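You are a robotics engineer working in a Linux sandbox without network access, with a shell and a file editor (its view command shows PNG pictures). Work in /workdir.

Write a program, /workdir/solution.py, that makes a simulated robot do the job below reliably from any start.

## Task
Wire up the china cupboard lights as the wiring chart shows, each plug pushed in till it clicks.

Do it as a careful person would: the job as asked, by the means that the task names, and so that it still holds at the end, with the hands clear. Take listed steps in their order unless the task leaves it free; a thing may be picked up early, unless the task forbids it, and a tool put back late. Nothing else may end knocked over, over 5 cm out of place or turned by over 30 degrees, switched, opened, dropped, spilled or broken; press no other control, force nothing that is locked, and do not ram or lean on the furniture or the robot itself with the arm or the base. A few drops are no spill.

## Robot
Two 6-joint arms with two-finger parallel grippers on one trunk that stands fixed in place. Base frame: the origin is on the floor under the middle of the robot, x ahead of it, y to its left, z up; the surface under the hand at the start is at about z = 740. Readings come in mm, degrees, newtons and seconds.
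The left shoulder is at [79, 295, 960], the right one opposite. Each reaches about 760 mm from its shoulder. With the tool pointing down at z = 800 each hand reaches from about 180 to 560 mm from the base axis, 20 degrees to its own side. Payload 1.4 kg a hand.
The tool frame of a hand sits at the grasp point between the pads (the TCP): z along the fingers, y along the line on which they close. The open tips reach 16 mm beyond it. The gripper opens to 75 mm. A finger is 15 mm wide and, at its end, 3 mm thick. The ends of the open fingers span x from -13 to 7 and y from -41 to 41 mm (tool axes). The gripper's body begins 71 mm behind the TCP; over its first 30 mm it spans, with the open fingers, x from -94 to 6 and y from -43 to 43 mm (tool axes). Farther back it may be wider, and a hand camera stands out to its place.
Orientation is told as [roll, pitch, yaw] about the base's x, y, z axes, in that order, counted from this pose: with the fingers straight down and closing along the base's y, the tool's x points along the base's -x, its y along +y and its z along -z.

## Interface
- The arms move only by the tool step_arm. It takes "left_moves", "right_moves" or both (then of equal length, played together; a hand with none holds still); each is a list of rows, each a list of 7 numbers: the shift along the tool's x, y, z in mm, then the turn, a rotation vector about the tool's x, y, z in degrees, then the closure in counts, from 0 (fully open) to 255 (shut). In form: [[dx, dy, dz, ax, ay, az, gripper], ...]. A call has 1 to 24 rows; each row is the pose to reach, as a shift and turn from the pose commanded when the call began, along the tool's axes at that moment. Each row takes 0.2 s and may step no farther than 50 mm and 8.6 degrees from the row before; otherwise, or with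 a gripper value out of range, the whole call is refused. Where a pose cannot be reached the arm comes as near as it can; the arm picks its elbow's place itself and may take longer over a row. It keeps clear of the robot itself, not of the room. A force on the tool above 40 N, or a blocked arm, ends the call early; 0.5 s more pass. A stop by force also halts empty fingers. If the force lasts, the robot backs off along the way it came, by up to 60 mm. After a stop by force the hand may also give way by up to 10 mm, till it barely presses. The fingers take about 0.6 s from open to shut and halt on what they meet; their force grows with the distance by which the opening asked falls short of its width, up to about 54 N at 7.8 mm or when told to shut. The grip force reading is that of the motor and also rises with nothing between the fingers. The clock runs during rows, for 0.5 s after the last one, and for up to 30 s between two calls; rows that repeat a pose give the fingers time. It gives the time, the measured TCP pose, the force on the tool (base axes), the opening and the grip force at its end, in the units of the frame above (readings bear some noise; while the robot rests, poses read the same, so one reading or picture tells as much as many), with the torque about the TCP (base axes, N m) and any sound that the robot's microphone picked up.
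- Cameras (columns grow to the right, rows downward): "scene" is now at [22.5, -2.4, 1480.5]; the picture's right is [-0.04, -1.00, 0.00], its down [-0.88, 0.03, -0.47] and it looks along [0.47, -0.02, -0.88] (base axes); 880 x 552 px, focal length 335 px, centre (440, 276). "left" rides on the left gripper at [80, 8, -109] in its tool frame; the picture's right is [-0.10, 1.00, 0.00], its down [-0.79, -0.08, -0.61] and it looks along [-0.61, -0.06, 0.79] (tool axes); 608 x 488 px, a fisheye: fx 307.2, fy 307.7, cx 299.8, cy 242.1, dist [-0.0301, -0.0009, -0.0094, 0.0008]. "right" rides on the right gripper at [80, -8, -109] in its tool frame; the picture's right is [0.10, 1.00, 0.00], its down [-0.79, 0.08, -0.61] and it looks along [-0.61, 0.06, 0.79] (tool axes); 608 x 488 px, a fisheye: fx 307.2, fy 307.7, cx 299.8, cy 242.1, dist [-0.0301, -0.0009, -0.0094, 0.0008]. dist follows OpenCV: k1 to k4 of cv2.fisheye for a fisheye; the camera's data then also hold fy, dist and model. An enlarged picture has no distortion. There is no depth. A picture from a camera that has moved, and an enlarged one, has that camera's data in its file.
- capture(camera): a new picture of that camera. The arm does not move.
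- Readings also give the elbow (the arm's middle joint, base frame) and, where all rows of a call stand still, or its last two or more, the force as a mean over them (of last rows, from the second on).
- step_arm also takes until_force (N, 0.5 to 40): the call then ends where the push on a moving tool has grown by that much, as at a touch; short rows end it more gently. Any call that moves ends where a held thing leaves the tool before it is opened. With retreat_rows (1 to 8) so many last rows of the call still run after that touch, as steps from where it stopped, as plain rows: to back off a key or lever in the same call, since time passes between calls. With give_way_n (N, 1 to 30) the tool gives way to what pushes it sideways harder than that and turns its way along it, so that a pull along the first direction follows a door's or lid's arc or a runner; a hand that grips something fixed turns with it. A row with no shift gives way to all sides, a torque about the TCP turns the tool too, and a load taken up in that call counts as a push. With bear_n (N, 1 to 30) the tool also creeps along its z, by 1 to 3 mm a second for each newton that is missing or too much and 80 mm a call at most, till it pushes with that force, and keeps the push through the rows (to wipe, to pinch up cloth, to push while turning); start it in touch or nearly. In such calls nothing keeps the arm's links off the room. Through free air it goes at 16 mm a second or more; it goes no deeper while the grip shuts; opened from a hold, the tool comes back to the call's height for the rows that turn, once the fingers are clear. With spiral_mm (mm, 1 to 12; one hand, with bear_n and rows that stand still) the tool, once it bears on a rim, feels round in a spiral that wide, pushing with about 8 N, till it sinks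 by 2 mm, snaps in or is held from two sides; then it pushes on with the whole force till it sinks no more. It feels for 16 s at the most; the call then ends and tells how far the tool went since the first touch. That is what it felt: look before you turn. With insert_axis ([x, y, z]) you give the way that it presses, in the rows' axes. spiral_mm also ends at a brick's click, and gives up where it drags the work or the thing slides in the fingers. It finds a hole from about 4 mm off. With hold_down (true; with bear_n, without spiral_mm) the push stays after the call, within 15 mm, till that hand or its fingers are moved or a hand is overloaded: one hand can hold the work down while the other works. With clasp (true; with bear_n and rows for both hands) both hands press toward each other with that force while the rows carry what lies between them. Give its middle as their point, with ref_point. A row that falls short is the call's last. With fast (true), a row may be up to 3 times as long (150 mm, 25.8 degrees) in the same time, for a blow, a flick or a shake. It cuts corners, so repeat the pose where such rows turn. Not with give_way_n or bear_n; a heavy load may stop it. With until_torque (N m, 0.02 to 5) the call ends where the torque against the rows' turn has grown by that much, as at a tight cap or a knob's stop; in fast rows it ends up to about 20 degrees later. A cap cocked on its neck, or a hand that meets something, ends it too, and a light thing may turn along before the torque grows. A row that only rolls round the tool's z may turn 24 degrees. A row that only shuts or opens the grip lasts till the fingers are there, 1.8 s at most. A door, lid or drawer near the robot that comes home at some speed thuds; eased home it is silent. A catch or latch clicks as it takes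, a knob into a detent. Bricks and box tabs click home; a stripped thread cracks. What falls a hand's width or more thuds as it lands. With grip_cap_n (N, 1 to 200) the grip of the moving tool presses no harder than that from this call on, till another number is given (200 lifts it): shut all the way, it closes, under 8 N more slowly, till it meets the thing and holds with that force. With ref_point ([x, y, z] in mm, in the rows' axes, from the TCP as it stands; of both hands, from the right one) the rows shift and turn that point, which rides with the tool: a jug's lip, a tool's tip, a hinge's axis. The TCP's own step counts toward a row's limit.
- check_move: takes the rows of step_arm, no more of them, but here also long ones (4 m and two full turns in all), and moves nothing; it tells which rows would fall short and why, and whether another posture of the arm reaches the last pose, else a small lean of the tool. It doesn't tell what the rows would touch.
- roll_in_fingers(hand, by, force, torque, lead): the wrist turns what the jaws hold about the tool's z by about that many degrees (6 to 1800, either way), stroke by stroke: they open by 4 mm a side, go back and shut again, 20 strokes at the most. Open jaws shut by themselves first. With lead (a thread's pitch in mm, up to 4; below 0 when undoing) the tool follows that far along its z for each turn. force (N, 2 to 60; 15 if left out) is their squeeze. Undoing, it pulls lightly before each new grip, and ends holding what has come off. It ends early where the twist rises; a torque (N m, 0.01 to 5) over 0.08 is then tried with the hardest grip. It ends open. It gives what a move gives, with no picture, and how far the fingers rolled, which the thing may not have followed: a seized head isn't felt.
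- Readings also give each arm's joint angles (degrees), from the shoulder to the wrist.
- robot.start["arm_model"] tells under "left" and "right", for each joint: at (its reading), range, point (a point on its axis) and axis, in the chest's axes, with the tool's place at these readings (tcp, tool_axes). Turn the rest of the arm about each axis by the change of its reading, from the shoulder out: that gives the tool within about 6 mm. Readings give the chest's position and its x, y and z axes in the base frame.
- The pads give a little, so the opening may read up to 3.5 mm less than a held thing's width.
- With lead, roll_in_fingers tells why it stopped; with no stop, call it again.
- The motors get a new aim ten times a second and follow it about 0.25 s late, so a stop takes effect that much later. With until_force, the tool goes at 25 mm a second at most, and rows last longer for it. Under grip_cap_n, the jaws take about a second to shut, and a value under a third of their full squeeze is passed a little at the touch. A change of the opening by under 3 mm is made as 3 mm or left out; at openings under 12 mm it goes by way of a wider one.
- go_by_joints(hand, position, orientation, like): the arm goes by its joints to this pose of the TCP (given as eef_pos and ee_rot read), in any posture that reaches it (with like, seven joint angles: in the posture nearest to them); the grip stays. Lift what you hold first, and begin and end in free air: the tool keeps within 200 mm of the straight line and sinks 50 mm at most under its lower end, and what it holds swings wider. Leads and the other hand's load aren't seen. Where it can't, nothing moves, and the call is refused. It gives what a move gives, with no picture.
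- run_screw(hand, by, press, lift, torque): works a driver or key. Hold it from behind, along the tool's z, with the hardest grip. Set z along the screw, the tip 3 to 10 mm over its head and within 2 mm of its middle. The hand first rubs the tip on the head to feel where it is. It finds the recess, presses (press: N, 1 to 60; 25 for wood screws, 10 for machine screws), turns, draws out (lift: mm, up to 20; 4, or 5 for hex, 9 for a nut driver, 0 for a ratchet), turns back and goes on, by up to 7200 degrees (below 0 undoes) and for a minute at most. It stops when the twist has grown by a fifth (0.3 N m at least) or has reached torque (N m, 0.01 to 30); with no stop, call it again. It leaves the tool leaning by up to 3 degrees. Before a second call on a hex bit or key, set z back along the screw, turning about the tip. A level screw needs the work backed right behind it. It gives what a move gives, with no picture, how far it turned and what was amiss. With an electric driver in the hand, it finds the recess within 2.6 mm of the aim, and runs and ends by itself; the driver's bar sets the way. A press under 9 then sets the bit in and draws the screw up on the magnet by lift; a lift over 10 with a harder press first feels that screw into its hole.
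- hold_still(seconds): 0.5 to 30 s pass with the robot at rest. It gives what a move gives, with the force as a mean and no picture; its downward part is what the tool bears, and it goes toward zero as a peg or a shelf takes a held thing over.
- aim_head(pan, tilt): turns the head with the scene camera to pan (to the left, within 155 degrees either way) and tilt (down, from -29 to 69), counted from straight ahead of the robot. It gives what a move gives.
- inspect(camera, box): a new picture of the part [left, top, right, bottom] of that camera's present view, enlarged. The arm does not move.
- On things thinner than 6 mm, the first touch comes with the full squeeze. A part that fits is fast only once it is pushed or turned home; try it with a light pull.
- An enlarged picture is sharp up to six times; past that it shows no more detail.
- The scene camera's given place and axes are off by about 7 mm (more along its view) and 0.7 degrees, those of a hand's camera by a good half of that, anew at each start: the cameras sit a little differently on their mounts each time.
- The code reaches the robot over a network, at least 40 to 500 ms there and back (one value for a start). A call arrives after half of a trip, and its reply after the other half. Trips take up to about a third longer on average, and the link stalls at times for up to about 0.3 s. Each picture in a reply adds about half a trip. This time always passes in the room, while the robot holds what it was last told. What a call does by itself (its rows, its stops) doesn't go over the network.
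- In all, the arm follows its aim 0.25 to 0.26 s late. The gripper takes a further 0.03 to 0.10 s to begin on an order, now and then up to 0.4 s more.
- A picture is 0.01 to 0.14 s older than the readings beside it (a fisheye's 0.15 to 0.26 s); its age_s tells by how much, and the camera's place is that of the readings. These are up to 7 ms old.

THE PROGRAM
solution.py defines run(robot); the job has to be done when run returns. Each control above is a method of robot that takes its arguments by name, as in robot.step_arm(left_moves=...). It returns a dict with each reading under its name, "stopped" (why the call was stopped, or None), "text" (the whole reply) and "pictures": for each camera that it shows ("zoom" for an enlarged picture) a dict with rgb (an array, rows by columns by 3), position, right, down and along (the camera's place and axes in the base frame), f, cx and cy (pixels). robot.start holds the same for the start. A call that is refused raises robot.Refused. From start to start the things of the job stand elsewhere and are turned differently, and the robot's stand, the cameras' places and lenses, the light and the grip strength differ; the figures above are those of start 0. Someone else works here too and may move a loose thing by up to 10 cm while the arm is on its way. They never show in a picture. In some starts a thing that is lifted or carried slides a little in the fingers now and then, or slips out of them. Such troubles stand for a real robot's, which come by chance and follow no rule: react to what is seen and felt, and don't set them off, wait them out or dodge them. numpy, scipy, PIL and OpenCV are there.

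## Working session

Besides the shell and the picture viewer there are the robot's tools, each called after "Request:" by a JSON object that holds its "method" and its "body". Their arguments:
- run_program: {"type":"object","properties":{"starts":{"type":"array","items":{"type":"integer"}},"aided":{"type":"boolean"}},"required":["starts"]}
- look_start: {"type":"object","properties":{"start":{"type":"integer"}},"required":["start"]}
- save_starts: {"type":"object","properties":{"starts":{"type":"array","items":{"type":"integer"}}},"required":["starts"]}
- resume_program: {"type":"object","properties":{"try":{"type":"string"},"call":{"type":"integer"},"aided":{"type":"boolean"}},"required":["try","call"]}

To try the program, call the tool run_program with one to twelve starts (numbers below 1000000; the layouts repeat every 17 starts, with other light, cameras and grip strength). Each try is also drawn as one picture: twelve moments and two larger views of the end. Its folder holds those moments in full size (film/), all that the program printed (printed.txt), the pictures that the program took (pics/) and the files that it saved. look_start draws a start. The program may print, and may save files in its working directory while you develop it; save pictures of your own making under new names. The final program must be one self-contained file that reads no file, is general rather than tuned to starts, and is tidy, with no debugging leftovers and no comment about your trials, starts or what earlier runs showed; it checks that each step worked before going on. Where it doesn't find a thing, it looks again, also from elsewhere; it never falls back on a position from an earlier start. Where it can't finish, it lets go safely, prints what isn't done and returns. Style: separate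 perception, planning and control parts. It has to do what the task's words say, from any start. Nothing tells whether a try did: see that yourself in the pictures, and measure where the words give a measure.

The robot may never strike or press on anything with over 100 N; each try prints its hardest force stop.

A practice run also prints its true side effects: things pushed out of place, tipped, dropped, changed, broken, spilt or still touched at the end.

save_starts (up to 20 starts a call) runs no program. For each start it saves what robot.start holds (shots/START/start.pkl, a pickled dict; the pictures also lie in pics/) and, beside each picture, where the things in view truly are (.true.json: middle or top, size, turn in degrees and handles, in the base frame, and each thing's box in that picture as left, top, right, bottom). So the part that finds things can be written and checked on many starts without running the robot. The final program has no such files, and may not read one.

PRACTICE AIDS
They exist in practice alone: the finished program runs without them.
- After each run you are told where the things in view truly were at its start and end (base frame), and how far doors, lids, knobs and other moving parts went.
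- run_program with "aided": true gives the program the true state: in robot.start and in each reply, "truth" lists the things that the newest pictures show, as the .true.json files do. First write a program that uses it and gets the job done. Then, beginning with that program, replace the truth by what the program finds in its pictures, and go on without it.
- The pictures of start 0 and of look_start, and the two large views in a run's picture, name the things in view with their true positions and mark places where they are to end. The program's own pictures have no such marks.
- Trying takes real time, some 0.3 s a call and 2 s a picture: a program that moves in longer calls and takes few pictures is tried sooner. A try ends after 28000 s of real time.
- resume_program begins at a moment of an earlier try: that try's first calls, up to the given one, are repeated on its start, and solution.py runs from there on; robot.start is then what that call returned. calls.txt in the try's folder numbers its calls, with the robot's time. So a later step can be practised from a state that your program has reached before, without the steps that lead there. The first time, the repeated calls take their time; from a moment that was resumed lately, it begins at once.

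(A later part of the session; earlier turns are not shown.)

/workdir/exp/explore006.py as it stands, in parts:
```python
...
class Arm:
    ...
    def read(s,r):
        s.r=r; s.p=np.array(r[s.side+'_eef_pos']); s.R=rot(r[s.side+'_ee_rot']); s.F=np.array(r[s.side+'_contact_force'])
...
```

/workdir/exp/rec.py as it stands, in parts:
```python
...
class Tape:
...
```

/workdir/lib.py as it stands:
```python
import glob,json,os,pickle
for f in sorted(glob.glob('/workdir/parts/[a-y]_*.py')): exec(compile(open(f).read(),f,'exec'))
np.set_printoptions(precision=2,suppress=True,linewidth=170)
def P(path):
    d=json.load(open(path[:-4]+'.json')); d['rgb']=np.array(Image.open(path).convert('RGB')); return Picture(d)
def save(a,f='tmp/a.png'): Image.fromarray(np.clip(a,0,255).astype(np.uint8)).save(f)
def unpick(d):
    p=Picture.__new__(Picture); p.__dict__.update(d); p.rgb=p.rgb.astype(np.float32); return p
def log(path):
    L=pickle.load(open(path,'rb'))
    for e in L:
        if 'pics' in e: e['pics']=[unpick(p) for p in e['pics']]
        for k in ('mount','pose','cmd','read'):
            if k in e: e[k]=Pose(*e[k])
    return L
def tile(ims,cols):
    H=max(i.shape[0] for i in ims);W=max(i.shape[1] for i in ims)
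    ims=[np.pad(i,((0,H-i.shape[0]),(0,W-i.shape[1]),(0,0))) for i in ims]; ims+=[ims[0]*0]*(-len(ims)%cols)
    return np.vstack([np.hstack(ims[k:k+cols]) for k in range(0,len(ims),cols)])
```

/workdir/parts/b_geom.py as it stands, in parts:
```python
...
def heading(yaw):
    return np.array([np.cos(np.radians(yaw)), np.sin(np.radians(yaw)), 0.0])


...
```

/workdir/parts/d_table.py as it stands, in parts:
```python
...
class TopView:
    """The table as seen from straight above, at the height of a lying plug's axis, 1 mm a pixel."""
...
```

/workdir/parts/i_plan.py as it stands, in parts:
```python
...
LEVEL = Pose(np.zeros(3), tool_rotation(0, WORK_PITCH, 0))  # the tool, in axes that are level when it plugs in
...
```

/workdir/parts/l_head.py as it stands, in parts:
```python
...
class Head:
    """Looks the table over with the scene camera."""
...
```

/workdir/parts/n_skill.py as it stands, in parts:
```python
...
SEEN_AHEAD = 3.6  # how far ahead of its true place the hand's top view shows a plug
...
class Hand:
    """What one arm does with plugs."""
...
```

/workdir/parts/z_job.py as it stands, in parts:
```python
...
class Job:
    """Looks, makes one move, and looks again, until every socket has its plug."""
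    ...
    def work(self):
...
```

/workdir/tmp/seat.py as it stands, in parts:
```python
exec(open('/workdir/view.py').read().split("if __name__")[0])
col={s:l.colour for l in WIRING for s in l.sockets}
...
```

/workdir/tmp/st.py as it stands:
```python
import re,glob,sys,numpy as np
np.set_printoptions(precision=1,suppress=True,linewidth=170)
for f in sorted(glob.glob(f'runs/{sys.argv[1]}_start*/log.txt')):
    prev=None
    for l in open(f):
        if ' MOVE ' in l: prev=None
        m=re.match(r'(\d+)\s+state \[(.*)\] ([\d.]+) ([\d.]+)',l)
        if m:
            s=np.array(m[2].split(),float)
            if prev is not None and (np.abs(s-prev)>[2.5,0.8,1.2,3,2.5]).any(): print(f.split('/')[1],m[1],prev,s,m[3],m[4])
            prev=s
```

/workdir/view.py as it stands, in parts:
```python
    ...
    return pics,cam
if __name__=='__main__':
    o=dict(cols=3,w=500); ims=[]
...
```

Request:
{"method": "run_program", "body": {"starts": [1700,1702,1704,1705,1707,1709,1711,1715,1716,1703,1708,1701]}}

```text
start 1700: the program ran to its end; ended at 823 s after 518 calls; force stops 0; side effects: none; picture: runs/029_start1700/film.png
truly, at the start (base frame, mm): red lead middle [344.0, 139.0, 742.0]; red plug middle [421.0, 177.0, 746.0], turned -80.0 degrees; red plug middle [429.0, 128.0, 746.0], turned -81.0 degrees; blue lead middle [335.0, -81.0, 743.0]; blue plug middle [426.0, -100.0, 746.0], turned -116.0 degrees; blue plug middle [392.0, -137.0, 746.0], turned -116.0 degrees; white lead middle [304.0, 330.0, 742.0]; white plug middle [369.0, 388.0, 746.0], turned -65.0 degrees; white plug middle [390.0, 342.0, 746.0], turned -65.0 degrees; white lead middle [343.0, -4.0, 745.0]; white plug middle [424.0, 23.0, 746.0], turned -88.0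 degrees; white plug middle [428.0, -29.0, 746.0], turned -91.0 degrees; white lead middle [279.0, -296.0, 742.0]; white plug middle [365.0, -291.0, 746.0], turned -103.0 degrees; white plug middle [354.0, -340.0, 746.0], turned -103.0 degrees
truly, at the end (base frame, mm): red lead middle [389.0, 365.0, 763.0]; red plug middle [471.0, 320.0, 780.0], turned 90.0 degrees; red plug middle [471.0, 410.0, 780.0], turned 91.0 degrees; blue lead middle [388.0, 171.0, 760.0]; blue plug middle [471.0, 270.0, 780.0], turned -89.0 degrees; blue plug middle [471.0, 70.0, 780.0], turned -90.0 degrees; white lead middle [387.0, 100.0, 757.0]; white plug middle [471.0, 170.0, 780.0], turned -89.0 degrees; white plug middle [471.0, 30.0, 780.0], turned -90.0 degrees; white lead middle [387.0, -84.0, 758.0]; white plug middle [471.0, -10.0, 780.0], turned -89.0 degrees; white plug middle [471.0, -160.0, 780.0], turned -90.0 degrees; white lead middle [394.0, -170.0, 760.0]; white plug middle [471.0, -50.0, 780.0], turned -90.0 degrees; white plug middle [471.0, -290.0, 780.0], turned -91.0 degrees
All ten plugs have clicked in.

start 1702: the program ran to its end; ended at 964 s after 609 calls; force stops 0; side effects: none; picture: runs/029_start1702/film.png
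truly, at the start (base frame, mm): red lead middle [407.0, 14.0, 743.0]; red plug middle [487.0, 45.0, 746.0], turned -85.0 degrees; red plug middle [491.0, -3.0, 746.0], turned -85.0 degrees; blue lead middle [409.0, -335.0, 742.0]; blue plug middle [488.0, -300.0, 746.0], turned -83.0 degrees; blue plug middle [494.0, -350.0, 746.0], turned -83.0 degrees; white lead middle [356.0, 216.0, 742.0]; white plug middle [437.0, 248.0, 746.0], turned -85.0 degrees; white plug middle [441.0, 198.0, 746.0], turned -85.0 degrees; white lead middle [410.0, -116.0, 744.0]; white plug middle [494.0, -92.0, 746.0], turned -92.0 degrees; white plug middle [492.0, -142.0, 746.0], turned -92.0 degrees; white lead middle [412.0, -525.0, 742.0]; white plug middle [489.0, -485.0, 746.0], turned -80.0 degrees; white plug middle [498.0, -534.0, 746.0], turned -80.0 degrees
truly, at the end (base frame, mm): red lead middle [437.0, 215.0, 762.0]; red plug middle [521.0, 260.0, 780.0], turned -89.0 degrees; red plug middle [521.0, 170.0, 780.0], turned -90.0 degrees; blue lead middle [440.0, 20.0, 761.0]; blue plug middle [521.0, -80.0, 780.0], turned 90.0 degrees; blue plug middle [521.0, 120.0, 780.0], turned 90.0 degrees; white lead middle [438.0, -51.0, 757.0]; white plug middle [521.0, -120.0, 780.0], turned 90.0 degrees; white plug middle [521.0, 20.0, 779.0], turned 91.0 degrees; white lead middle [436.0, -236.0, 759.0]; white plug middle [521.0, -160.0, 780.0], turned -89.0 degrees; white plug middle [521.0, -310.0, 780.0], turned -90.0 degrees; white lead middle [443.0, -320.0, 762.0]; white plug middle [521.0, -200.0, 780.0], turned -90.0 degrees; white plug middle [521.0, -440.0, 780.0], turned -91.0 degrees
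All ten plugs have clicked in.

start 1704: the program ran to its end; ended at 1014 s after 631 calls; force stops 0; side effects: none; picture: runs/029_start1704/film.png
truly, at the start (base frame, mm): red lead middle [374.0, 127.0, 744.0]; red plug middle [460.0, 134.0, 746.0], turned -102.0 degrees; red plug middle [450.0, 84.0, 747.0], turned -104.0 degrees; blue lead middle [388.0, -229.0, 742.0]; blue plug middle [473.0, -243.0, 746.0], turned -116.0 degrees; blue plug middle [452.0, -288.0, 746.0], turned -116.0 degrees; white lead middle [296.0, 284.0, 742.0]; white plug middle [373.0, 322.0, 746.0], turned -81.0 degrees; white plug middle [381.0, 273.0, 746.0], turned -81.0 degrees; white lead middle [390.0, 25.0, 742.0]; white plug middle [475.0, 34.0, 746.0], turned -100.0 degrees; white plug middle [466.0, -14.0, 746.0], turned -101.0 degrees; white lead middle [398.0, -371.0, 742.0]; white plug middle [484.0, -365.0, 746.0], turned -103.0 degrees; white plug middle [472.0, -414.0, 746.0], turned -103.0 degrees
truly, at the end (base frame, mm): red lead middle [436.0, 265.0, 761.0]; red plug middle [520.0, 310.0, 780.0], turned -89.0 degrees; red plug middle [521.0, 220.0, 779.0], turned -90.0 degrees; blue lead middle [439.0, 71.0, 756.0]; blue plug middle [521.0, 170.0, 780.0], turned -89.0 degrees; blue plug middle [521.0, -30.0, 780.0], turned -90.0 degrees; white lead middle [438.0, 0.0, 757.0]; white plug middle [520.0, -70.0, 780.0], turned 89.0 degrees; white plug middle [520.0, 70.0, 779.0], turned 91.0 degrees; white lead middle [436.0, -185.0, 758.0]; white plug middle [521.0, -110.0, 780.0], turned -89.0 degrees; white plug middle [521.0, -260.0, 780.0], turned -90.0 degrees; white lead middle [444.0, -270.0, 760.0]; white plug middle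 [521.0, -150.0, 780.0], turned -90.0 degrees; white plug middle [521.0, -390.0, 780.0], turned -91.0 degrees
All ten plugs have clicked in.

start 1705: the program ran to its end; ended at 919 s after 511 calls; force stops 0; side effects: none; picture: runs/029_start1705/film.png
truly, at the start (base frame, mm): red lead middle [395.0, 59.0, 742.0]; red plug middle [464.0, 111.0, 746.0], turned -70.0 degrees; red plug middle [481.0, 64.0, 746.0], turned -70.0 degrees; blue lead middle [370.0, -250.0, 744.0]; blue plug middle [453.0, -263.0, 747.0], turned -115.0 degrees; blue plug middle [436.0, -308.0, 746.0], turned -114.0 degrees; white lead middle [362.0, 242.0, 742.0]; white plug middle [436.0, 287.0, 746.0], turned -75.0 degrees; white plug middle [448.0, 239.0, 746.0], turned -75.0 degrees; white lead middle [383.0, -197.0, 742.0]; white plug middle [458.0, -156.0, 746.0], turned -78.0 degrees; white plug middle [468.0, -204.0, 746.0], turned -78.0 degrees; white lead middle [364.0, -406.0, 742.0]; white plug middle [451.0, -407.0, 746.0], turned -107.0 degrees; white plug middle [436.0, -454.0, 746.0], turned -107.0 degrees
truly, at the end (base frame, mm): red lead middle [437.0, 216.0, 762.0]; red plug middle [521.0, 260.0, 780.0], turned -90.0 degrees; red plug middle [521.0, 170.0, 780.0], turned -90.0 degrees; blue lead middle [437.0, 21.0, 755.0]; blue plug middle [521.0, 120.0, 780.0], turned -89.0 degrees; blue plug middle [521.0, -80.0, 779.0], turned -90.0 degrees; white lead middle [439.0, -50.0, 756.0]; white plug middle [521.0, 20.0, 780.0], turned -89.0 degrees; white plug middle [521.0, -120.0, 780.0], turned -90.0 degrees; white lead middle [437.0, -234.0, 756.0]; white plug middle [521.0, -160.0, 780.0], turned -90.0 degrees; white plug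 middle [521.0, -310.0, 779.0], turned -90.0 degrees; white lead middle [445.0, -319.0, 759.0]; white plug middle [521.0, -200.0, 780.0], turned -90.0 degrees; white plug middle [521.0, -439.0, 780.0], turned -91.0 degrees
All ten plugs have clicked in.

start 1707: the program ran to its end; ended at 1525 s after 837 calls; force stops 0; side effects: none; picture: runs/029_start1707/film.png
truly, at the start (base frame, mm): red lead middle [289.0, 46.0, 742.0]; red plug middle [355.0, 101.0, 746.0], turned -67.0 degrees; red plug middle [374.0, 55.0, 746.0], turned -67.0 degrees; blue lead middle [319.0, -182.0, 743.0]; blue plug middle [398.0, -147.0, 747.0], turned -84.0 degrees; blue plug middle [404.0, -197.0, 747.0], turned -82.0 degrees; white lead middle [309.0, 273.0, 742.0]; white plug middle [384.0, 315.0, 746.0], turned -78.0 degrees; white plug middle [395.0, 266.0, 746.0], turned -78.0 degrees; white lead middle [404.0, -159.0, 742.0]; white plug middle [484.0, -126.0, 746.0], turned -84.0 degrees; white plug middle [489.0, -176.0, 746.0], turned -84.0 degrees; white lead middle [347.0, -356.0, 742.0]; white plug middle [432.0, -369.0, 746.0], turned -115.0 degrees; white plug middle [411.0, -414.0, 746.0], turned -115.0 degrees
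truly, at the end (base frame, mm): red lead middle [437.0, 265.0, 760.0]; red plug middle [521.0, 310.0, 780.0], turned -90.0 degrees; red plug middle [521.0, 220.0, 780.0], turned -90.0 degrees; blue lead middle [438.0, 71.0, 758.0]; blue plug middle [521.0, 170.0, 780.0], turned -89.0 degrees; blue plug middle [521.0, -30.0, 780.0], turned -90.0 degrees; white lead middle [437.0, 0.0, 756.0]; white plug middle [521.0, 70.0, 780.0], turned -90.0 degrees; white plug middle [521.0, -70.0, 780.0], turned -90.0 degrees; white lead middle [437.0, -185.0, 758.0]; white plug middle [521.0, -110.0, 780.0], turned -89.0 degrees; white plug middle [521.0, -260.0, 780.0], turned -90.0 degrees; white lead middle [445.0, -270.0, 758.0]; white plug middle [521.0, -150.0, 779.0], turned -90.0 degrees; white plug middle [521.0, -390.0, 780.0], turned -91.0 degrees
All ten plugs have clicked in.

start 1709: the program ran to its end; ended at 921 s after 565 calls; force stops 0; side effects: none; picture: runs/029_start1709/film.png
truly, at the start (base frame, mm): red lead middle [352.0, 93.0, 742.0]; red plug middle [433.0, 122.0, 746.0], turned -87.0 degrees; red plug middle [436.0, 72.0, 746.0], turned -87.0 degrees; blue lead middle [415.0, -103.0, 747.0]; blue plug middle [501.0, -121.0, 746.0], turned -119.0 degrees; blue plug middle [472.0, -172.0, 746.0], turned -121.0 degrees; white lead middle [320.0, 293.0, 742.0]; white plug middle [393.0, 340.0, 746.0], turned -74.0 degrees; white plug middle [406.0, 292.0, 746.0], turned -74.0 degrees; white lead middle [401.0, -73.0, 742.0]; white plug middle [463.0, -21.0, 746.0], turned -68.0 degrees; white plug middle [491.0, -59.0, 746.0], turned -66.0 degrees; white lead middle [341.0, -362.0, 742.0]; white plug middle [424.0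, -338.0, 746.0], turned -91.0 degrees; white plug middle [423.0, -388.0, 746.0], turned -91.0 degrees
truly, at the end (base frame, mm): red lead middle [436.0, 266.0, 764.0]; red plug middle [521.0, 310.0, 780.0], turned -89.0 degrees; red plug middle [521.0, 220.0, 780.0], turned -90.0 degrees; blue lead middle [438.0, 71.0, 759.0]; blue plug middle [521.0, 170.0, 780.0], turned -89.0 degrees; blue plug middle [521.0, -30.0, 779.0], turned -90.0 degrees; white lead middle [437.0, 2.0, 758.0]; white plug middle [521.0, 70.0, 780.0], turned -89.0 degrees; white plug middle [521.0, -69.0, 780.0], turned -91.0 degrees; white lead middle [437.0, -183.0, 758.0]; white plug middle [521.0, -110.0, 780.0], turned -90.0 degrees; white plug middle [521.0, -260.0, 780.0], turned -90.0 degrees; white lead middle [445.0, -270.0, 759.0]; white plug middle [521.0, -150.0, 780.0], turned -90.0 degrees; white plug middle [521.0, -390.0, 780.0], turned -90.0 degrees
All ten plugs have clicked in.

start 1711: the program ran to its end; ended at 794 s after 520 calls; force stops 0; side effects: none; picture: runs/029_start1711/film.png
truly, at the start (base frame, mm): red lead middle [322.0, 86.0, 742.0]; red plug middle [408.0, 84.0, 746.0], turned -108.0 degrees; red plug middle [393.0, 37.0, 746.0], turned -108.0 degrees; blue lead middle [392.0, -164.0, 742.0]; blue plug middle [475.0, -186.0, 746.0], turned -121.0 degrees; blue plug middle [450.0, -228.0, 746.0], turned -121.0 degrees; white lead middle [297.0, 253.0, 742.0]; white plug middle [383.0, 250.0, 746.0], turned -109.0 degrees; white plug middle [367.0, 203.0, 746.0], turned -109.0 degrees; white lead middle [386.0, -43.0, 743.0]; white plug middle [471.0, -20.0, 746.0], turned -94.0 degrees; white plug middle [468.0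, -69.0, 746.0], turned -94.0 degrees; white lead middle [338.0, -462.0, 742.0]; white plug middle [414.0, -422.0, 746.0], turned -79.0 degrees; white plug middle [424.0, -471.0, 746.0], turned -79.0 degrees
truly, at the end (base frame, mm): red lead middle [437.0, 215.0, 760.0]; red plug middle [521.0, 260.0, 780.0], turned -90.0 degrees; red plug middle [521.0, 170.0, 780.0], turned -90.0 degrees; blue lead middle [439.0, 21.0, 758.0]; blue plug middle [521.0, 120.0, 780.0], turned -90.0 degrees; blue plug middle [521.0, -80.0, 780.0], turned -90.0 degrees; white lead middle [437.0, -51.0, 760.0]; white plug middle [521.0, -120.0, 780.0], turned 90.0 degrees; white plug middle [521.0, 20.0, 780.0], turned 90.0 degrees; white lead middle [437.0, -238.0, 757.0]; white plug middle [521.0, -160.0, 780.0], turned -90.0 degrees; white plug middle [521.0, -310.0, 780.0], turned -90.0 degrees; white lead middle [445.0, -319.0, 758.0]; white plug middle [521.0, -200.0, 780.0], turned -90.0 degrees; white plug middle [521.0, -440.0, 779.0], turned -91.0 degrees
All ten plugs have clicked in.

start 1715: the program ran to its end; ended at 741 s after 483 calls; force stops 0; side effects: none; picture: runs/029_start1715/film.png
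truly, at the start (base frame, mm): red lead middle [297.0, 4.0, 742.0]; red plug middle [383.0, -1.0, 746.0], turned -110.0 degrees; red plug middle [366.0, -48.0, 746.0], turned -110.0 degrees; blue lead middle [338.0, -329.0, 744.0]; blue plug middle [441.0, -345.0, 746.0], turned -110.0 degrees; blue plug middle [388.0, -378.0, 746.0], turned -110.0 degrees; white lead middle [331.0, 232.0, 742.0]; white plug middle [416.0, 248.0, 746.0], turned -96.0 degrees; white plug middle [410.0, 198.0, 746.0], turned -96.0 degrees; white lead middle [336.0, -230.0, 742.0]; white plug middle [406.0, -179.0, 746.0], turned -71.0 degrees; white plug middle [422.0, -226.0, 746.0], turned -71.0 degrees; white lead middle [349.0, -559.0, 742.0]; white plug middle [431.0, -530.0, 746.0], turned -87.0 degrees; white plug middle [433.0, -580.0, 746.0], turned -87.0 degrees
truly, at the end (base frame, mm): red lead middle [387.0, 165.0, 759.0]; red plug middle [471.0, 210.0, 779.0], turned -90.0 degrees; red plug middle [471.0, 120.0, 780.0], turned -90.0 degrees; blue lead middle [389.0, -28.0, 759.0]; blue plug middle [471.0, 70.0, 780.0], turned -90.0 degrees; blue plug middle [471.0, -130.0, 780.0], turned -91.0 degrees; white lead middle [387.0, -100.0, 756.0]; white plug middle [471.0, -30.0, 780.0], turned -90.0 degrees; white plug middle [471.0, -170.0, 780.0], turned -90.0 degrees; white lead middle [386.0, -286.0, 757.0]; white plug middle [471.0, -210.0, 780.0], turned -89.0 degrees; white plug middle [471.0, -360.0, 779.0], turned -90.0 degrees; white lead middle [395.0, -370.0, 760.0]; white plug middle [471.0, -250.0, 780.0], turned -90.0 degrees; white plug middle [471.0, -490.0, 780.0], turned -90.0 degrees
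All ten plugs have clicked in.

start 1716: the program ran to its end; ended at 982 s after 515 calls; force stops 0; side effects: none; picture: runs/029_start1716/film.png
truly, at the start (base frame, mm): red lead middle [346.0, 107.0, 742.0]; red plug middle [402.0, 172.0, 746.0], turned -57.0 degrees; red plug middle [429.0, 132.0, 746.0], turned -59.0 degrees; blue lead middle [287.0, -165.0, 742.0]; blue plug middle [373.0, -174.0, 746.0], turned -113.0 degrees; blue plug middle [354.0, -220.0, 746.0], turned -113.0 degrees; white lead middle [349.0, 328.0, 742.0]; white plug middle [421.0, 377.0, 746.0], turned -73.0 degrees; white plug middle [435.0, 329.0, 746.0], turned -73.0 degrees; white lead middle [320.0, -6.0, 744.0]; white plug middle [410.0, 9.0, 746.0], turned -94.0 degrees; white plug middle [397.0, -52.0, 746.0], turned -106.0 degrees; white lead middle [310.0, -327.0, 742.0]; white plug middle [395.0, -339.0, 746.0], turned -115.0 degrees; white plug middle [374.0, -384.0, 746.0], turned -115.0 degrees
truly, at the end (base frame, mm): red lead middle [387.0, 264.0, 760.0]; red plug middle [471.0, 310.0, 780.0], turned -90.0 degrees; red plug middle [471.0, 220.0, 780.0], turned -90.0 degrees; blue lead middle [388.0, 71.0, 758.0]; blue plug middle [471.0, 170.0, 780.0], turned -89.0 degrees; blue plug middle [471.0, -30.0, 780.0], turned -90.0 degrees; white lead middle [388.0, -2.0, 757.0]; white plug middle [471.0, -70.0, 780.0], turned 90.0 degrees; white plug middle [470.0, 70.0, 780.0], turned 91.0 degrees; white lead middle [387.0, -185.0, 757.0]; white plug middle [471.0, -110.0, 780.0], turned -89.0 degrees; white plug middle [471.0, -260.0, 779.0], turned -90.0 degrees; white lead middle [395.0, -270.0, 757.0]; white plug middle [470.0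, -150.0, 779.0], turned -90.0 degrees; white plug middle [471.0, -390.0, 780.0], turned -91.0 degrees
All ten plugs have clicked in.

start 1703: the program ran to its end; ended at 938 s after 505 calls; force stops 0; side effects: none; picture: runs/029_start1703/film.png
truly, at the start (base frame, mm): red lead middle [309.0, 79.0, 742.0]; red plug middle [393.0, 59.0, 746.0], turned -120.0 degrees; red plug middle [368.0, 16.0, 746.0], turned -120.0 degrees; blue lead middle [384.0, -262.0, 744.0]; blue plug middle [469.0, -279.0, 746.0], turned -119.0 degrees; blue plug middle [445.0, -323.0, 746.0], turned -119.0 degrees; white lead middle [317.0, 240.0, 742.0]; white plug middle [402.0, 225.0, 746.0], turned -117.0 degrees; white plug middle [379.0, 181.0, 746.0], turned -117.0 degrees; white lead middle [381.0, -194.0, 743.0]; white plug middle [460.0, -159.0, 746.0], turned -83.0 degrees; white plug middle [466.0, -207.0, 747.0], turned -82.0 degrees; white lead middle [308.0, -430.0, 742.0]; white plug middle [384.0, -388.0, 746.0], turned -78.0 degrees; white plug middle [394.0, -437.0, 746.0], turned -78.0 degrees
truly, at the end (base frame, mm): red lead middle [437.0, 215.0, 760.0]; red plug middle [521.0, 260.0, 780.0], turned -90.0 degrees; red plug middle [521.0, 170.0, 780.0], turned -91.0 degrees; blue lead middle [438.0, 20.0, 756.0]; blue plug middle [521.0, 120.0, 780.0], turned -89.0 degrees; blue plug middle [521.0, -80.0, 779.0], turned -90.0 degrees; white lead middle [437.0, -50.0, 756.0]; white plug middle [521.0, 20.0, 780.0], turned -89.0 degrees; white plug middle [521.0, -120.0, 780.0], turned -90.0 degrees; white lead middle [437.0, -234.0, 757.0]; white plug middle [521.0, -160.0, 780.0], turned -90.0 degrees; white plug middle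 [521.0, -310.0, 780.0], turned -90.0 degrees; white lead middle [444.0, -319.0, 760.0]; white plug middle [521.0, -200.0, 780.0], turned -90.0 degrees; white plug middle [521.0, -440.0, 780.0], turned -91.0 degrees
All ten plugs have clicked in.

start 1708: the program ran to its end; ended at 741 s after 494 calls; force stops 0; side effects: none; picture: runs/029_start1708/film.png
truly, at the start (base frame, mm): red lead middle [239.0, 87.0, 742.0]; red plug middle [319.0, 119.0, 746.0], turned -85.0 degrees; red plug middle [324.0, 70.0, 746.0], turned -85.0 degrees; blue lead middle [314.0, -246.0, 745.0]; blue plug middle [401.0, -232.0, 746.0], turned -97.0 degrees; blue plug middle [393.0, -283.0, 747.0], turned -101.0 degrees; white lead middle [342.0, 187.0, 742.0]; white plug middle [405.0, 246.0, 746.0], turned -64.0 degrees; white plug middle [427.0, 201.0, 746.0], turned -64.0 degrees; white lead middle [336.0, -122.0, 743.0]; white plug middle [424.0, -112.0, 746.0], turned -102.0 degrees; white plug middle [412.0, -169.0, 746.0], turned -105.0 degrees; white lead middle [322.0, -357.0, 742.0]; white plug middle [407.0, -342.0, 746.0], turned -97.0 degrees; white plug middle [401.0, -391.0, 746.0], turned -97.0 degrees
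truly, at the end (base frame, mm): red lead middle [386.0, 267.0, 759.0]; red plug middle [471.0, 310.0, 780.0], turned -90.0 degrees; red plug middle [471.0, 220.0, 780.0], turned -90.0 degrees; blue lead middle [387.0, 72.0, 757.0]; blue plug middle [471.0, 170.0, 780.0], turned -89.0 degrees; blue plug middle [471.0, -30.0, 780.0], turned -90.0 degrees; white lead middle [390.0, -1.0, 756.0]; white plug middle [471.0, 70.0, 780.0], turned -89.0 degrees; white plug middle [471.0, -70.0, 780.0], turned -91.0 degrees; white lead middle [387.0, -184.0, 757.0]; white plug middle [471.0, -110.0, 780.0], turned -89.0 degrees; white plug middle [471.0, -260.0, 780.0], turned -90.0 degrees; white lead middle [394.0, -270.0, 760.0]; white plug middle [471.0, -150.0, 780.0], turned -90.0 degrees; white plug middle [471.0, -390.0, 780.0], turned -91.0 degrees
All ten plugs have clicked in.

start 1701: the program ran to its end; ended at 1047 s after 551 calls; force stops 0; side effects: none; picture: runs/029_start1701/film.png
truly, at the start (base frame, mm): red lead middle [387.0, 178.0, 744.0]; red plug middle [456.0, 230.0, 746.0], turned -71.0 degrees; red plug middle [472.0, 182.0, 746.0], turned -70.0 degrees; blue lead middle [411.0, -96.0, 742.0]; blue plug middle [496.0, -107.0, 746.0], turned -114.0 degrees; blue plug middle [476.0, -153.0, 746.0], turned -114.0 degrees; white lead middle [377.0, 384.0, 742.0]; white plug middle [435.0, 447.0, 746.0], turned -60.0 degrees; white plug middle [460.0, 404.0, 746.0], turned -60.0 degrees; white lead middle [390.0, 80.0, 743.0]; white plug middle [475.0, 106.0, 747.0], turned -88.0 degrees; white plug middle [472.0, 56.0, 746.0], turned -89.0 degrees; white lead middle [362.0, -310.0, 742.0]; white plug middle [447.0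, -292.0, 746.0], turned -95.0 degrees; white plug middle [442.0, -342.0, 746.0], turned -95.0 degrees
truly, at the end (base frame, mm): red lead middle [437.0, 365.0, 762.0]; red plug middle [520.0, 320.0, 779.0], turned 91.0 degrees; red plug middle [521.0, 410.0, 780.0], turned 90.0 degrees; blue lead middle [437.0, 172.0, 757.0]; blue plug middle [521.0, 270.0, 780.0], turned -90.0 degrees; blue plug middle [521.0, 70.0, 780.0], turned -90.0 degrees; white lead middle [437.0, -85.0, 758.0]; white plug middle [521.0, -160.0, 780.0], turned 90.0 degrees; white plug middle [521.0, -10.0, 779.0], turned 91.0 degrees; white lead middle [439.0, 98.0, 758.0]; white plug middle [521.0, 170.0, 780.0], turned -89.0 degrees; white plug middle [521.0, 30.0, 780.0], turned -90.0 degrees; white lead middle [444.0, -169.0, 761.0]; white plug middle [521.0, -50.0, 780.0], turned -90.0 degrees; white plug middle [521.0, -289.0, 780.0], turned -91.0 degrees
All ten plugs have clicked in.
```

```bash
cd /workdir; for d in runs/029_start*; do echo "== $d lifts $(grep -c LIFT $d/log.txt) moves $(grep -c MOVE $d/log.txt)"; grep -E 'Setback|MISSED|ROLLED|STOP|LAG|come out|False' $d/log.txt | cut -c1-200; done; python tmp/st.py 029 | head -40
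```

```text
== runs/029_start1700 lifts 7 moves 10
== runs/029_start1701 lifts 8 moves 10
== runs/029_start1702 lifts 11 moves 10
522   MISSED
== runs/029_start1703 lifts 5 moves 10
300   MISSED
== runs/029_start1704 lifts 12 moves 10
== runs/029_start1705 lifts 5 moves 11
239   MISSED
341 Setback: the plug sits badly in the fingers
== runs/029_start1707 lifts 31 moves 10
50 Setback: the white lead is not where it was
59 Setback: the white lead is not where it was
68 Setback: the white lead is not where it was
205 Setback: the white lead is not where it was
214 Setback: the white lead is not where it was
223 Setback: the white lead is not where it was
253 Setback: the white lead is not where it was
283 Setback: the white lead is not where it was
292 Setback: the white lead is not where it was
301 Setback: the white lead is not where it was
310 Setback: the white lead is not where it was
319 Setback: the white lead is not where it was
328 Setback: the white lead is not where it was
358 Setback: the white lead is not where it was
367 Setback: the white lead is not where it was
== runs/029_start1708 lifts 5 moves 10
192   MISSED
== runs/029_start1709 lifts 9 moves 11
399 Setback: the plug sits badly in the fingers
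== runs/029_start1711 lifts 7 moves 10
== runs/029_start1715 lifts 6 moves 10
== runs/029_start1716 lifts 6 moves 10
029_start1700 358 [ 4.  -0.3 -9.7 -1.5 -0.1] [ 8.1 -0.4 -9.8  0.7 -0. ] 0.88 11.8
029_start1701 389 [ 8.  -0.  -9.8 -0.4 -0.5] [ 9.  -0.1 -9.8  3.6 -0.6] 0.81 11.5
029_start1702 527 [  7.5   0.1 -10.1  -2.9  -0.5] [ 7.8  0.1 -9.8  0.5 -0.7] 0.74 11.5
029_start1703 305 [ 7.5 -0.2 -9.8 -1.1 -0.3] [ 8.2 -0.2 -9.8  2.7 -0.3] 0.76 11.1
029_start1704 300 [  7.5  -0.1 -10.   -0.7  -0.5] [ 7.5 -0.1 -9.6  3.1 -0.6] 0.93 11.5
029_start1705 254 [ 9.2 -0.1 -9.8 -0.6  0.3] [10.  -0.2 -9.8  2.8  0.1] 0.82 11.4
029_start1705 341 [ 9.6  0.1 -9.8  0.7 -0.5] [ 1.2  0.  -6.4 -4.4 -0.3] 0.66 11.0
029_start1709 307 [ 9.1 -0.3 -9.8 -0.4 -0. ] [10.3 -0.3 -9.8  3.6  0.2] 0.75 11.4
029_start1709 399 [ 9.   0.1 -9.8  0.5 -0.1] [-1.6 -0.  -5.4 -5.4 -0. ] 0.66 11.2
029_start1711 473 [ 6.8  0.1 -9.7 -0.4  0.1] [ 6.7  0.1 -9.5  3.1  0.2] 0.91 11.5
029_start1715 306 [10.  -0.2 -9.8  0.9 -0.1] [10.7 -0.4 -9.8  4.5 -0.3] 0.68 11.3
029_start1715 406 [ 7.8  0.1 -9.8 -0.1 -0. ] [ 8.1  0.1 -9.6  4.   0. ] 0.78 11.3
029_start1716 188 [ 8.9 -0.2 -9.8  0.5 -0.4] [ 8.1 -0.1 -9.8 -2.7 -0.2] 0.77 11.5
029_start1716 256 [ 8.3 -0.2 -9.8 -0.8 -0.1] [ 9.2 -0.2 -9.8  3.6 -0.2] 0.91 11.3
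029_start1716 336 [ 9.6 -0.3 -9.8  0.8 -0.3] [10.7 -0.2 -9.8  5.1 -0.2] 0.75 11.3
029_start1716 501 [ 6.2  0.1 -9.6 -0.5 -0. ] [ 6.3  0.1 -9.6  3.   0. ] 0.85 11.3
```

```bash
cd /workdir && sed -n '/^32[0-9] /,/^37[0-9] /p' runs/029_start1705/log.txt | cut -c1-160 | head -24; grep -E '^(38[0-9]|39[0-9]|40[0-9]|41[0-9]) ' runs/029_start1709/log.txt | cut -c1-160; grep -E '^(33[0-9]|34[0-9]) ' runs/029_start1705/calls.txt | cut -c1-100 | head -20; head -24 runs/029_start1707/log.txt | cut -c1-220
```

```text
323   PUSH left most 23 force 17 True 9:10/2.2 11:12/2.7 13:16/3.2 15:15/4.2 17:14/5.7 home 7.4
330 SURVEY w6[-91,-91,12 -88,-60,10] w6[-96,-314,-18 -82,-266,-16] 
330 MOVE right white [-88.9 -60.3] (-36.0, 0) ('splitter', 'B') None
333   see [-0.3  0.5] 0.94 [ 1.  -1.1  1.   0.5]
333   opening (30, np.float32(0.0))
335   down [-1.8  0.6  0.4] [-2.7 -1.6  2.7]
337   state [ 9.6  0.1 -9.8  0.7 -0.5] 0.73 11.4
341   state [ 1.2  0.  -6.4 -4.4 -0.3] 0.66 11.0
341   tip [-30.9  -0.5   6.9] [ 0.5 -5.3] [-0.5  1.4 -0.2  0.3]
341 Setback: the plug sits badly in the fingers
344   down [-0.1  0.7  0.1] [-1.1 -1.   1.4]
351 SURVEY w7[-87,-86,-12 -82,-21,2] w6[-96,-314,-18 -82,-267,-18] 
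351 LIFT right white-43>-95 pitch 0
354   cord [ 1. -2.  0.] [-0.   0.6 -0.9  2.8]
358   felt [1.1 2.  0.8] [-0.5 -0.2  4.2]
364   widths [1.9, 1.9, 1.9, 1.9]
371 SURVEY w6[-91,-96,8 -92,-60,8] w6[-96,-314,-18 -82,-267,-18] 
381   PUSH left most 23 force 15 True 9:10/2.0 11:11/2.8 13:12/3.7 15:12/6.7 home 7.1
388 SURVEY w7[-88,-55,12 -88,-104,4] w6[-109,-248,-2 -110,-298,0] 
388 MOVE right white [-88.9 -55.3] (-36.0, 0) ('splitter', 'B') None
391   see [-0.2  0.4] 0.94 [ 1.8 -0.7  1.9  0.6]
391   opening (30, np.float32(0.0))
393   down [-2.1 -0.4 -0.8] [-2.2 -2.4  3.4]
395   state [ 9.   0.1 -9.8  0.5 -0.1] 0.69 11.2
399   state [-1.6 -0.  -5.4 -5.4 -0. ] 0.66 11.2
399   tip [-31.8  -0.5   8.8] [ 0.1 -6.3] [0.3 0.7 0.5 0.3]
399 Setback: the plug sits badly in the fingers
402   down [1.3 0.2 0.1] [-0.5  0.4  0.8]
409 SURVEY w6[-80,-22,0 -84,-100,-20] w6[-109,-248,-2 -110,-298,0] 
409 LIFT right white-44>-95 pitch 0
412   cord [ 2. -2.  0.] [ 0.4 -0.3 -2.2  2.9]
417   felt [ 0.9  1.4 -0.3] [-1.1 -0.6  5. ]
330 598.8 s inspect
331 604.8 s step_arm
332 606.0 s step_arm
333 606.4 s capture
334 609.4 s step_arm
335 611.2 s step_arm
336 613.2 s step_arm
337 613.5 s inspect
338 617.0 s step_arm
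339 618.8 s step_arm
340 619.2 s capture
341 619.6 s inspect
342 623.1 s step_arm
343 624.5 s step_arm
344 626.4 s step_arm
345 628.2 s step_arm
346 629.8 s step_arm
347 631.6 s step_arm
348 634.3 s step_arm
349 634.6 s inspect
13 left mount [  80.1    8.  -108.4] [  87.8    6.5 -118.3] [  87.8    6.5 -118.3] 3
21 right mount [  80.3   -7.4 -109.7] [  86.1  -10.4 -112.7] [  86.1  -10.4 -112.7] 3
26 SURVEY w7[-138,356,12 -148,404,14] r6[-178,191,22 -159,145,22] w10[-44,-86,6 -49,-36,4]cc b6[-129,-107,8 -135,-57,8] w7[-122,-324,-26 -101,-278,-26] 
26 LIFT right white-263>-360 pitch -1
29   cord [0. 2. 0.] [ 2.5 -6.2  4.8  1.1]
34   felt [ 0.2 -0.9 -0.5] [-3.   0.1  9.3]
40   widths [2.3, 2.3, 2.3, 2.3]
47 SURVEY w7[-138,356,12 -148,404,14] r5[-178,191,22 -159,145,22] w10[-44,-86,6 -49,-36,4]cc b6[-129,-107,8 -135,-57,8] w7[-81,-366,4 -88,-331,4] 
47 LIFT left white360>320 pitch 0
50   cord None [-0.6 -2.8 -2.7  2.1]
50 Setback: the white lead is not where it was
56 SURVEY w7[-138,356,12 -148,404,14] r6[-178,191,22 -159,145,22] w10[-44,-86,6 -49,-36,4]cc b6[-129,-107,8 -135,-57,8] w7[-81,-366,4 -88,-331,4] 
56 LIFT left white360>450 pitch 0
59   cord None [-0.3 -1.9 -1.4  2.8]
59 Setback: the white lead is not where it was
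65 SURVEY w7[-138,356,12 -148,404,14] r5[-178,191,22 -159,145,22] w10[-44,-86,6 -49,-36,4]cc b6[-129,-107,8 -135,-57,8] w6[-81,-366,4 -88,-331,4] 
65 LIFT left white360>395 pitch 1
68   cord None [-0.4 -1.2 -0.9  2.9]
68 Setback: the white lead is not where it was
74 SURVEY w7[-138,356,12 -148,404,14] r6[-178,191,22 -159,145,22] w10[-44,-86,6 -49,-36,4]cc b7[-129,-107,8 -135,-57,8] w6[-81,-366,4 -88,-331,4] 
74 LIFT right white-352>-275 pitch 0
77   cord [-5.  0.  0.] [ 2.5 -6.2  4.8  1.1]
82   felt [ 1.5 -1.   0.7] [-1.8  0.6  5.9]
88   widths [2.3, 2.0, 2.0, 2.0]
```

```bash
cd /workdir && python view.py cols=3 w=480 029_1705:337,341 029_1709:395,399 029_1707:50,205
```

```text
(no output)
```

View /workdir/tmp/a.png

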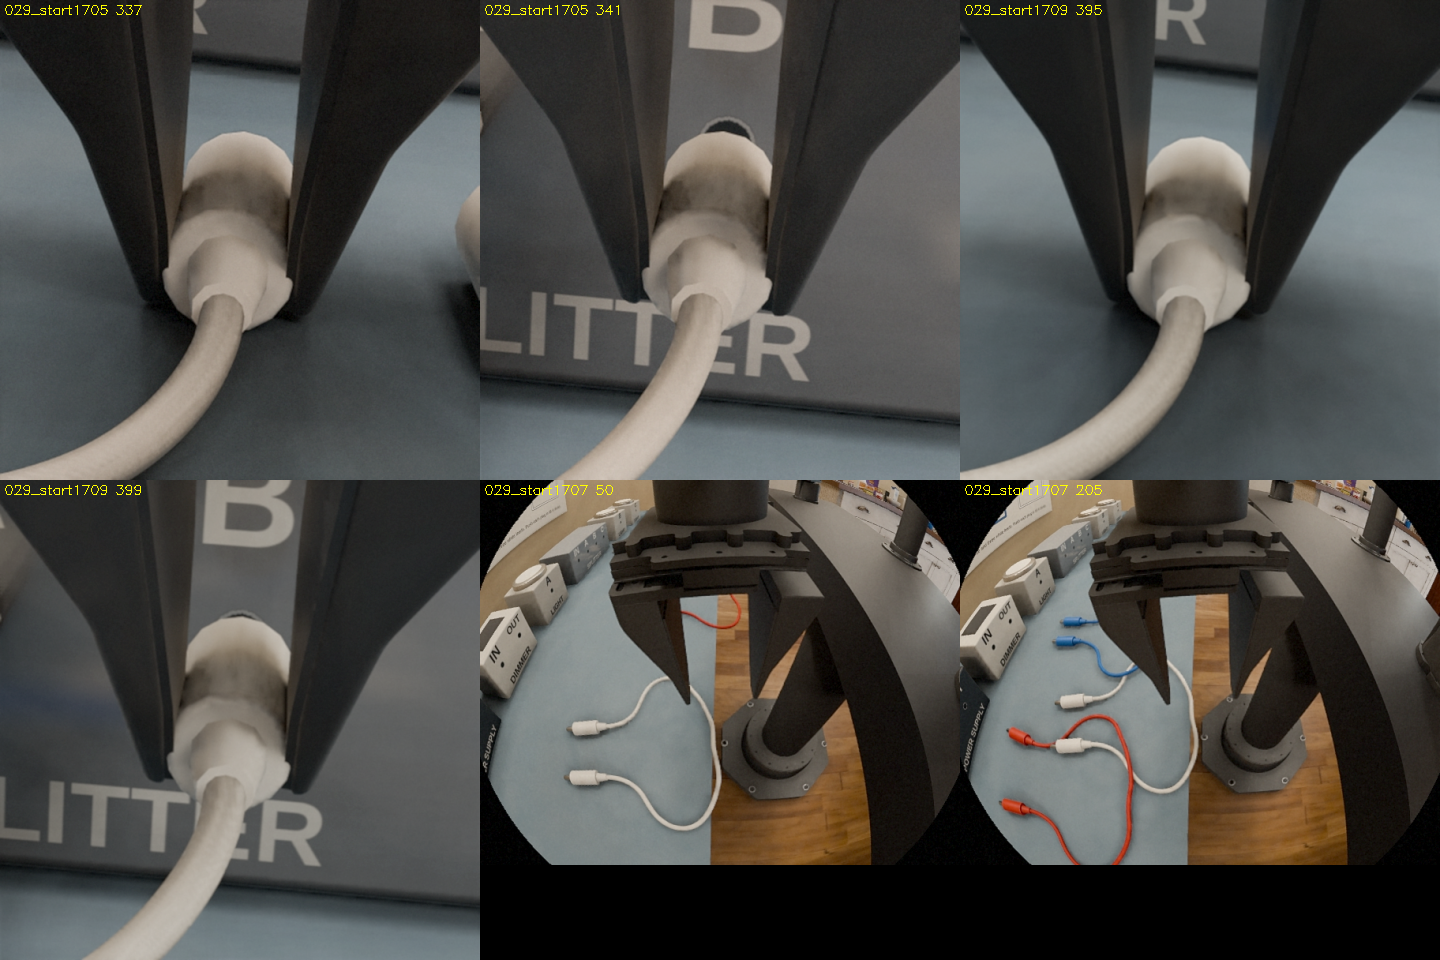

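```bash
cd /workdir && cat > tmp/replay.py <<'E'
# replay(run, upto, hooks): runs the present parts on a tape, offline
exec(open('/workdir/view.py').read().split("if __name__")[0])
exec(compile(open('/workdir/parts/z_job.py').read(),'z_job','exec'))
import builtins
def replay(run,upto=10**6,quiet=True):
    global T,JOB
    T=Tape(None,run,upto)
    globals()['print']=(lambda *a:None) if quiet else (lambda *a: builtins.print(T.n,*a))
    JOB=Job(T)
    try: JOB.work()
    except EndOfTape: pass
    globals()['print']=builtins.print
E
cat > tmp/q.py <<'E'
exec(open('/workdir/tmp/replay.py').read())
V=[]
_m=match_cord
def match_cord(view,lead,place,reach):
    r=_m(view,lead,place,reach); V.append((T.n,view,lead,place,r)); return r
replay('029_start1707',51)
n,v,lead,place,r=V[-1]
print(n,r,place)
logs=np.log(cv2.GaussianBlur(v.rgb,(0,0),.6)+6); b=logs[...,2]-logs[...,0]
print('seen',v.seen.sum(),'bluish',(v.seen&(b>.1)).sum(), np.percentile(b[v.seen],[10,30,50,70,90]))
ims=[v.rgb*(0.5+0.5*v.seen[...,None]),np.dstack([v.masks['white'],v.table*.5,v.masks['blue']])*255]
for p in (lead.line-v.corner).astype(int): ims[1][p[0],p[1]]=(255,255,255)
save(cv2.resize(tile([i[::-1,::-1] for i in ims],2).astype(np.float32),None,fx=1.5,fy=1.5))
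E
time python tmp/q.py
```

```text
50 None [-261.8  351.4   16. ]
seen 87276 bluish 864 [-1.2 -0.4 -0.2  0.1  0.1]
real	0m12.212s
user	0m12.134s
sys	0m0.332s
```

View /workdir/tmp/a.png

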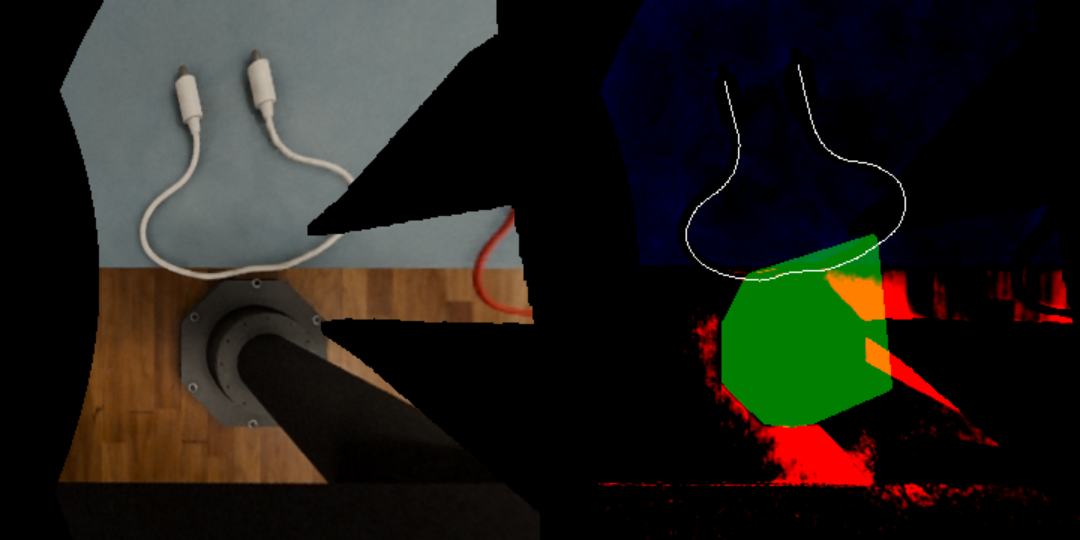

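```bash
cd /workdir && mkdir -p tmp/ds && cat > tmp/mkds.py <<'E'
exec(open('/workdir/tmp/replay.py').read())
cv2.setNumThreads(1)
D=[]
PP=lambda p:(p.p,p.R)
_TV=TopView.__init__
def tv(self,pictures,camera,low,high,masks=None):
    _TV(self,pictures,camera,low,high,masks)
    self.rec=dict(n=T.n,count=len(pictures),camera=PP(camera),low=low,high=high,masks=None if masks is None else [np.packbits(m>0) for m in masks])
TopView.__init__=tv
_m=match_cord
def match_cord(view,lead,place,reach):
    r=_m(view,lead,place,reach); D.append(dict(kind='cord',line=lead.line,colour=lead.colour,place=place,result=r,**view.rec)); return r
_f=Hand.find_plug
def fp(self,e):
    plug,view=_f(self,e); D.append(dict(kind='plug',colour=e.colour,expected=(e.middle,e.yaw),result=(plug.middle+SEEN_AHEAD*heading(plug.yaw),plug.yaw),**view.rec)); return plug,view
Hand.find_plug=fp
_s=Head.survey
def sv(self,filled,earlier):
    s=_s(self,filled,earlier); D.append(dict(kind='survey',filled=dict(filled),result=[(l.colour,l.cord.cost,[(p.middle,p.yaw,p.score) for p in l.plugs]) for l in s.leads],**s.view.rec)); return s
Head.survey=sv
_p=Hand.sight_plug
def sp(self,picture=None):
    last=self.state; r=_p(self,picture); D.append(dict(kind='held',n=T.n,camera=PP(LEVEL@self.arm.mount),colour=self.colour,last=last,result=r,first=picture is None)); return r
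Hand.sight_plug=sp
for run in sys.argv[1:]:
    run=run.split('/')[-1]; D.clear(); replay(run); pickle.dump(D,open(f'tmp/ds/{run}.pkl','wb')); print(run,T.n,len(T.old),len(D),flush=True)
E
cp -r parts old/v5; time (ls -d runs/029_start* runs/028_start* | OMP_NUM_THREADS=1 OPENBLAS_NUM_THREADS=1 xargs -P 2 -n 9 python tmp/mkds.py)
```

```text
028_start1 552 553 89
029_start1703 505 506 90
028_start10 608 609 95
029_start1704 631 632 100
029_start1705 511 512 92
028_start12 579 580 94
Still running in the background as job /tmp/bash_jobs.1000/8f709c05e554 (pid 7245).
```

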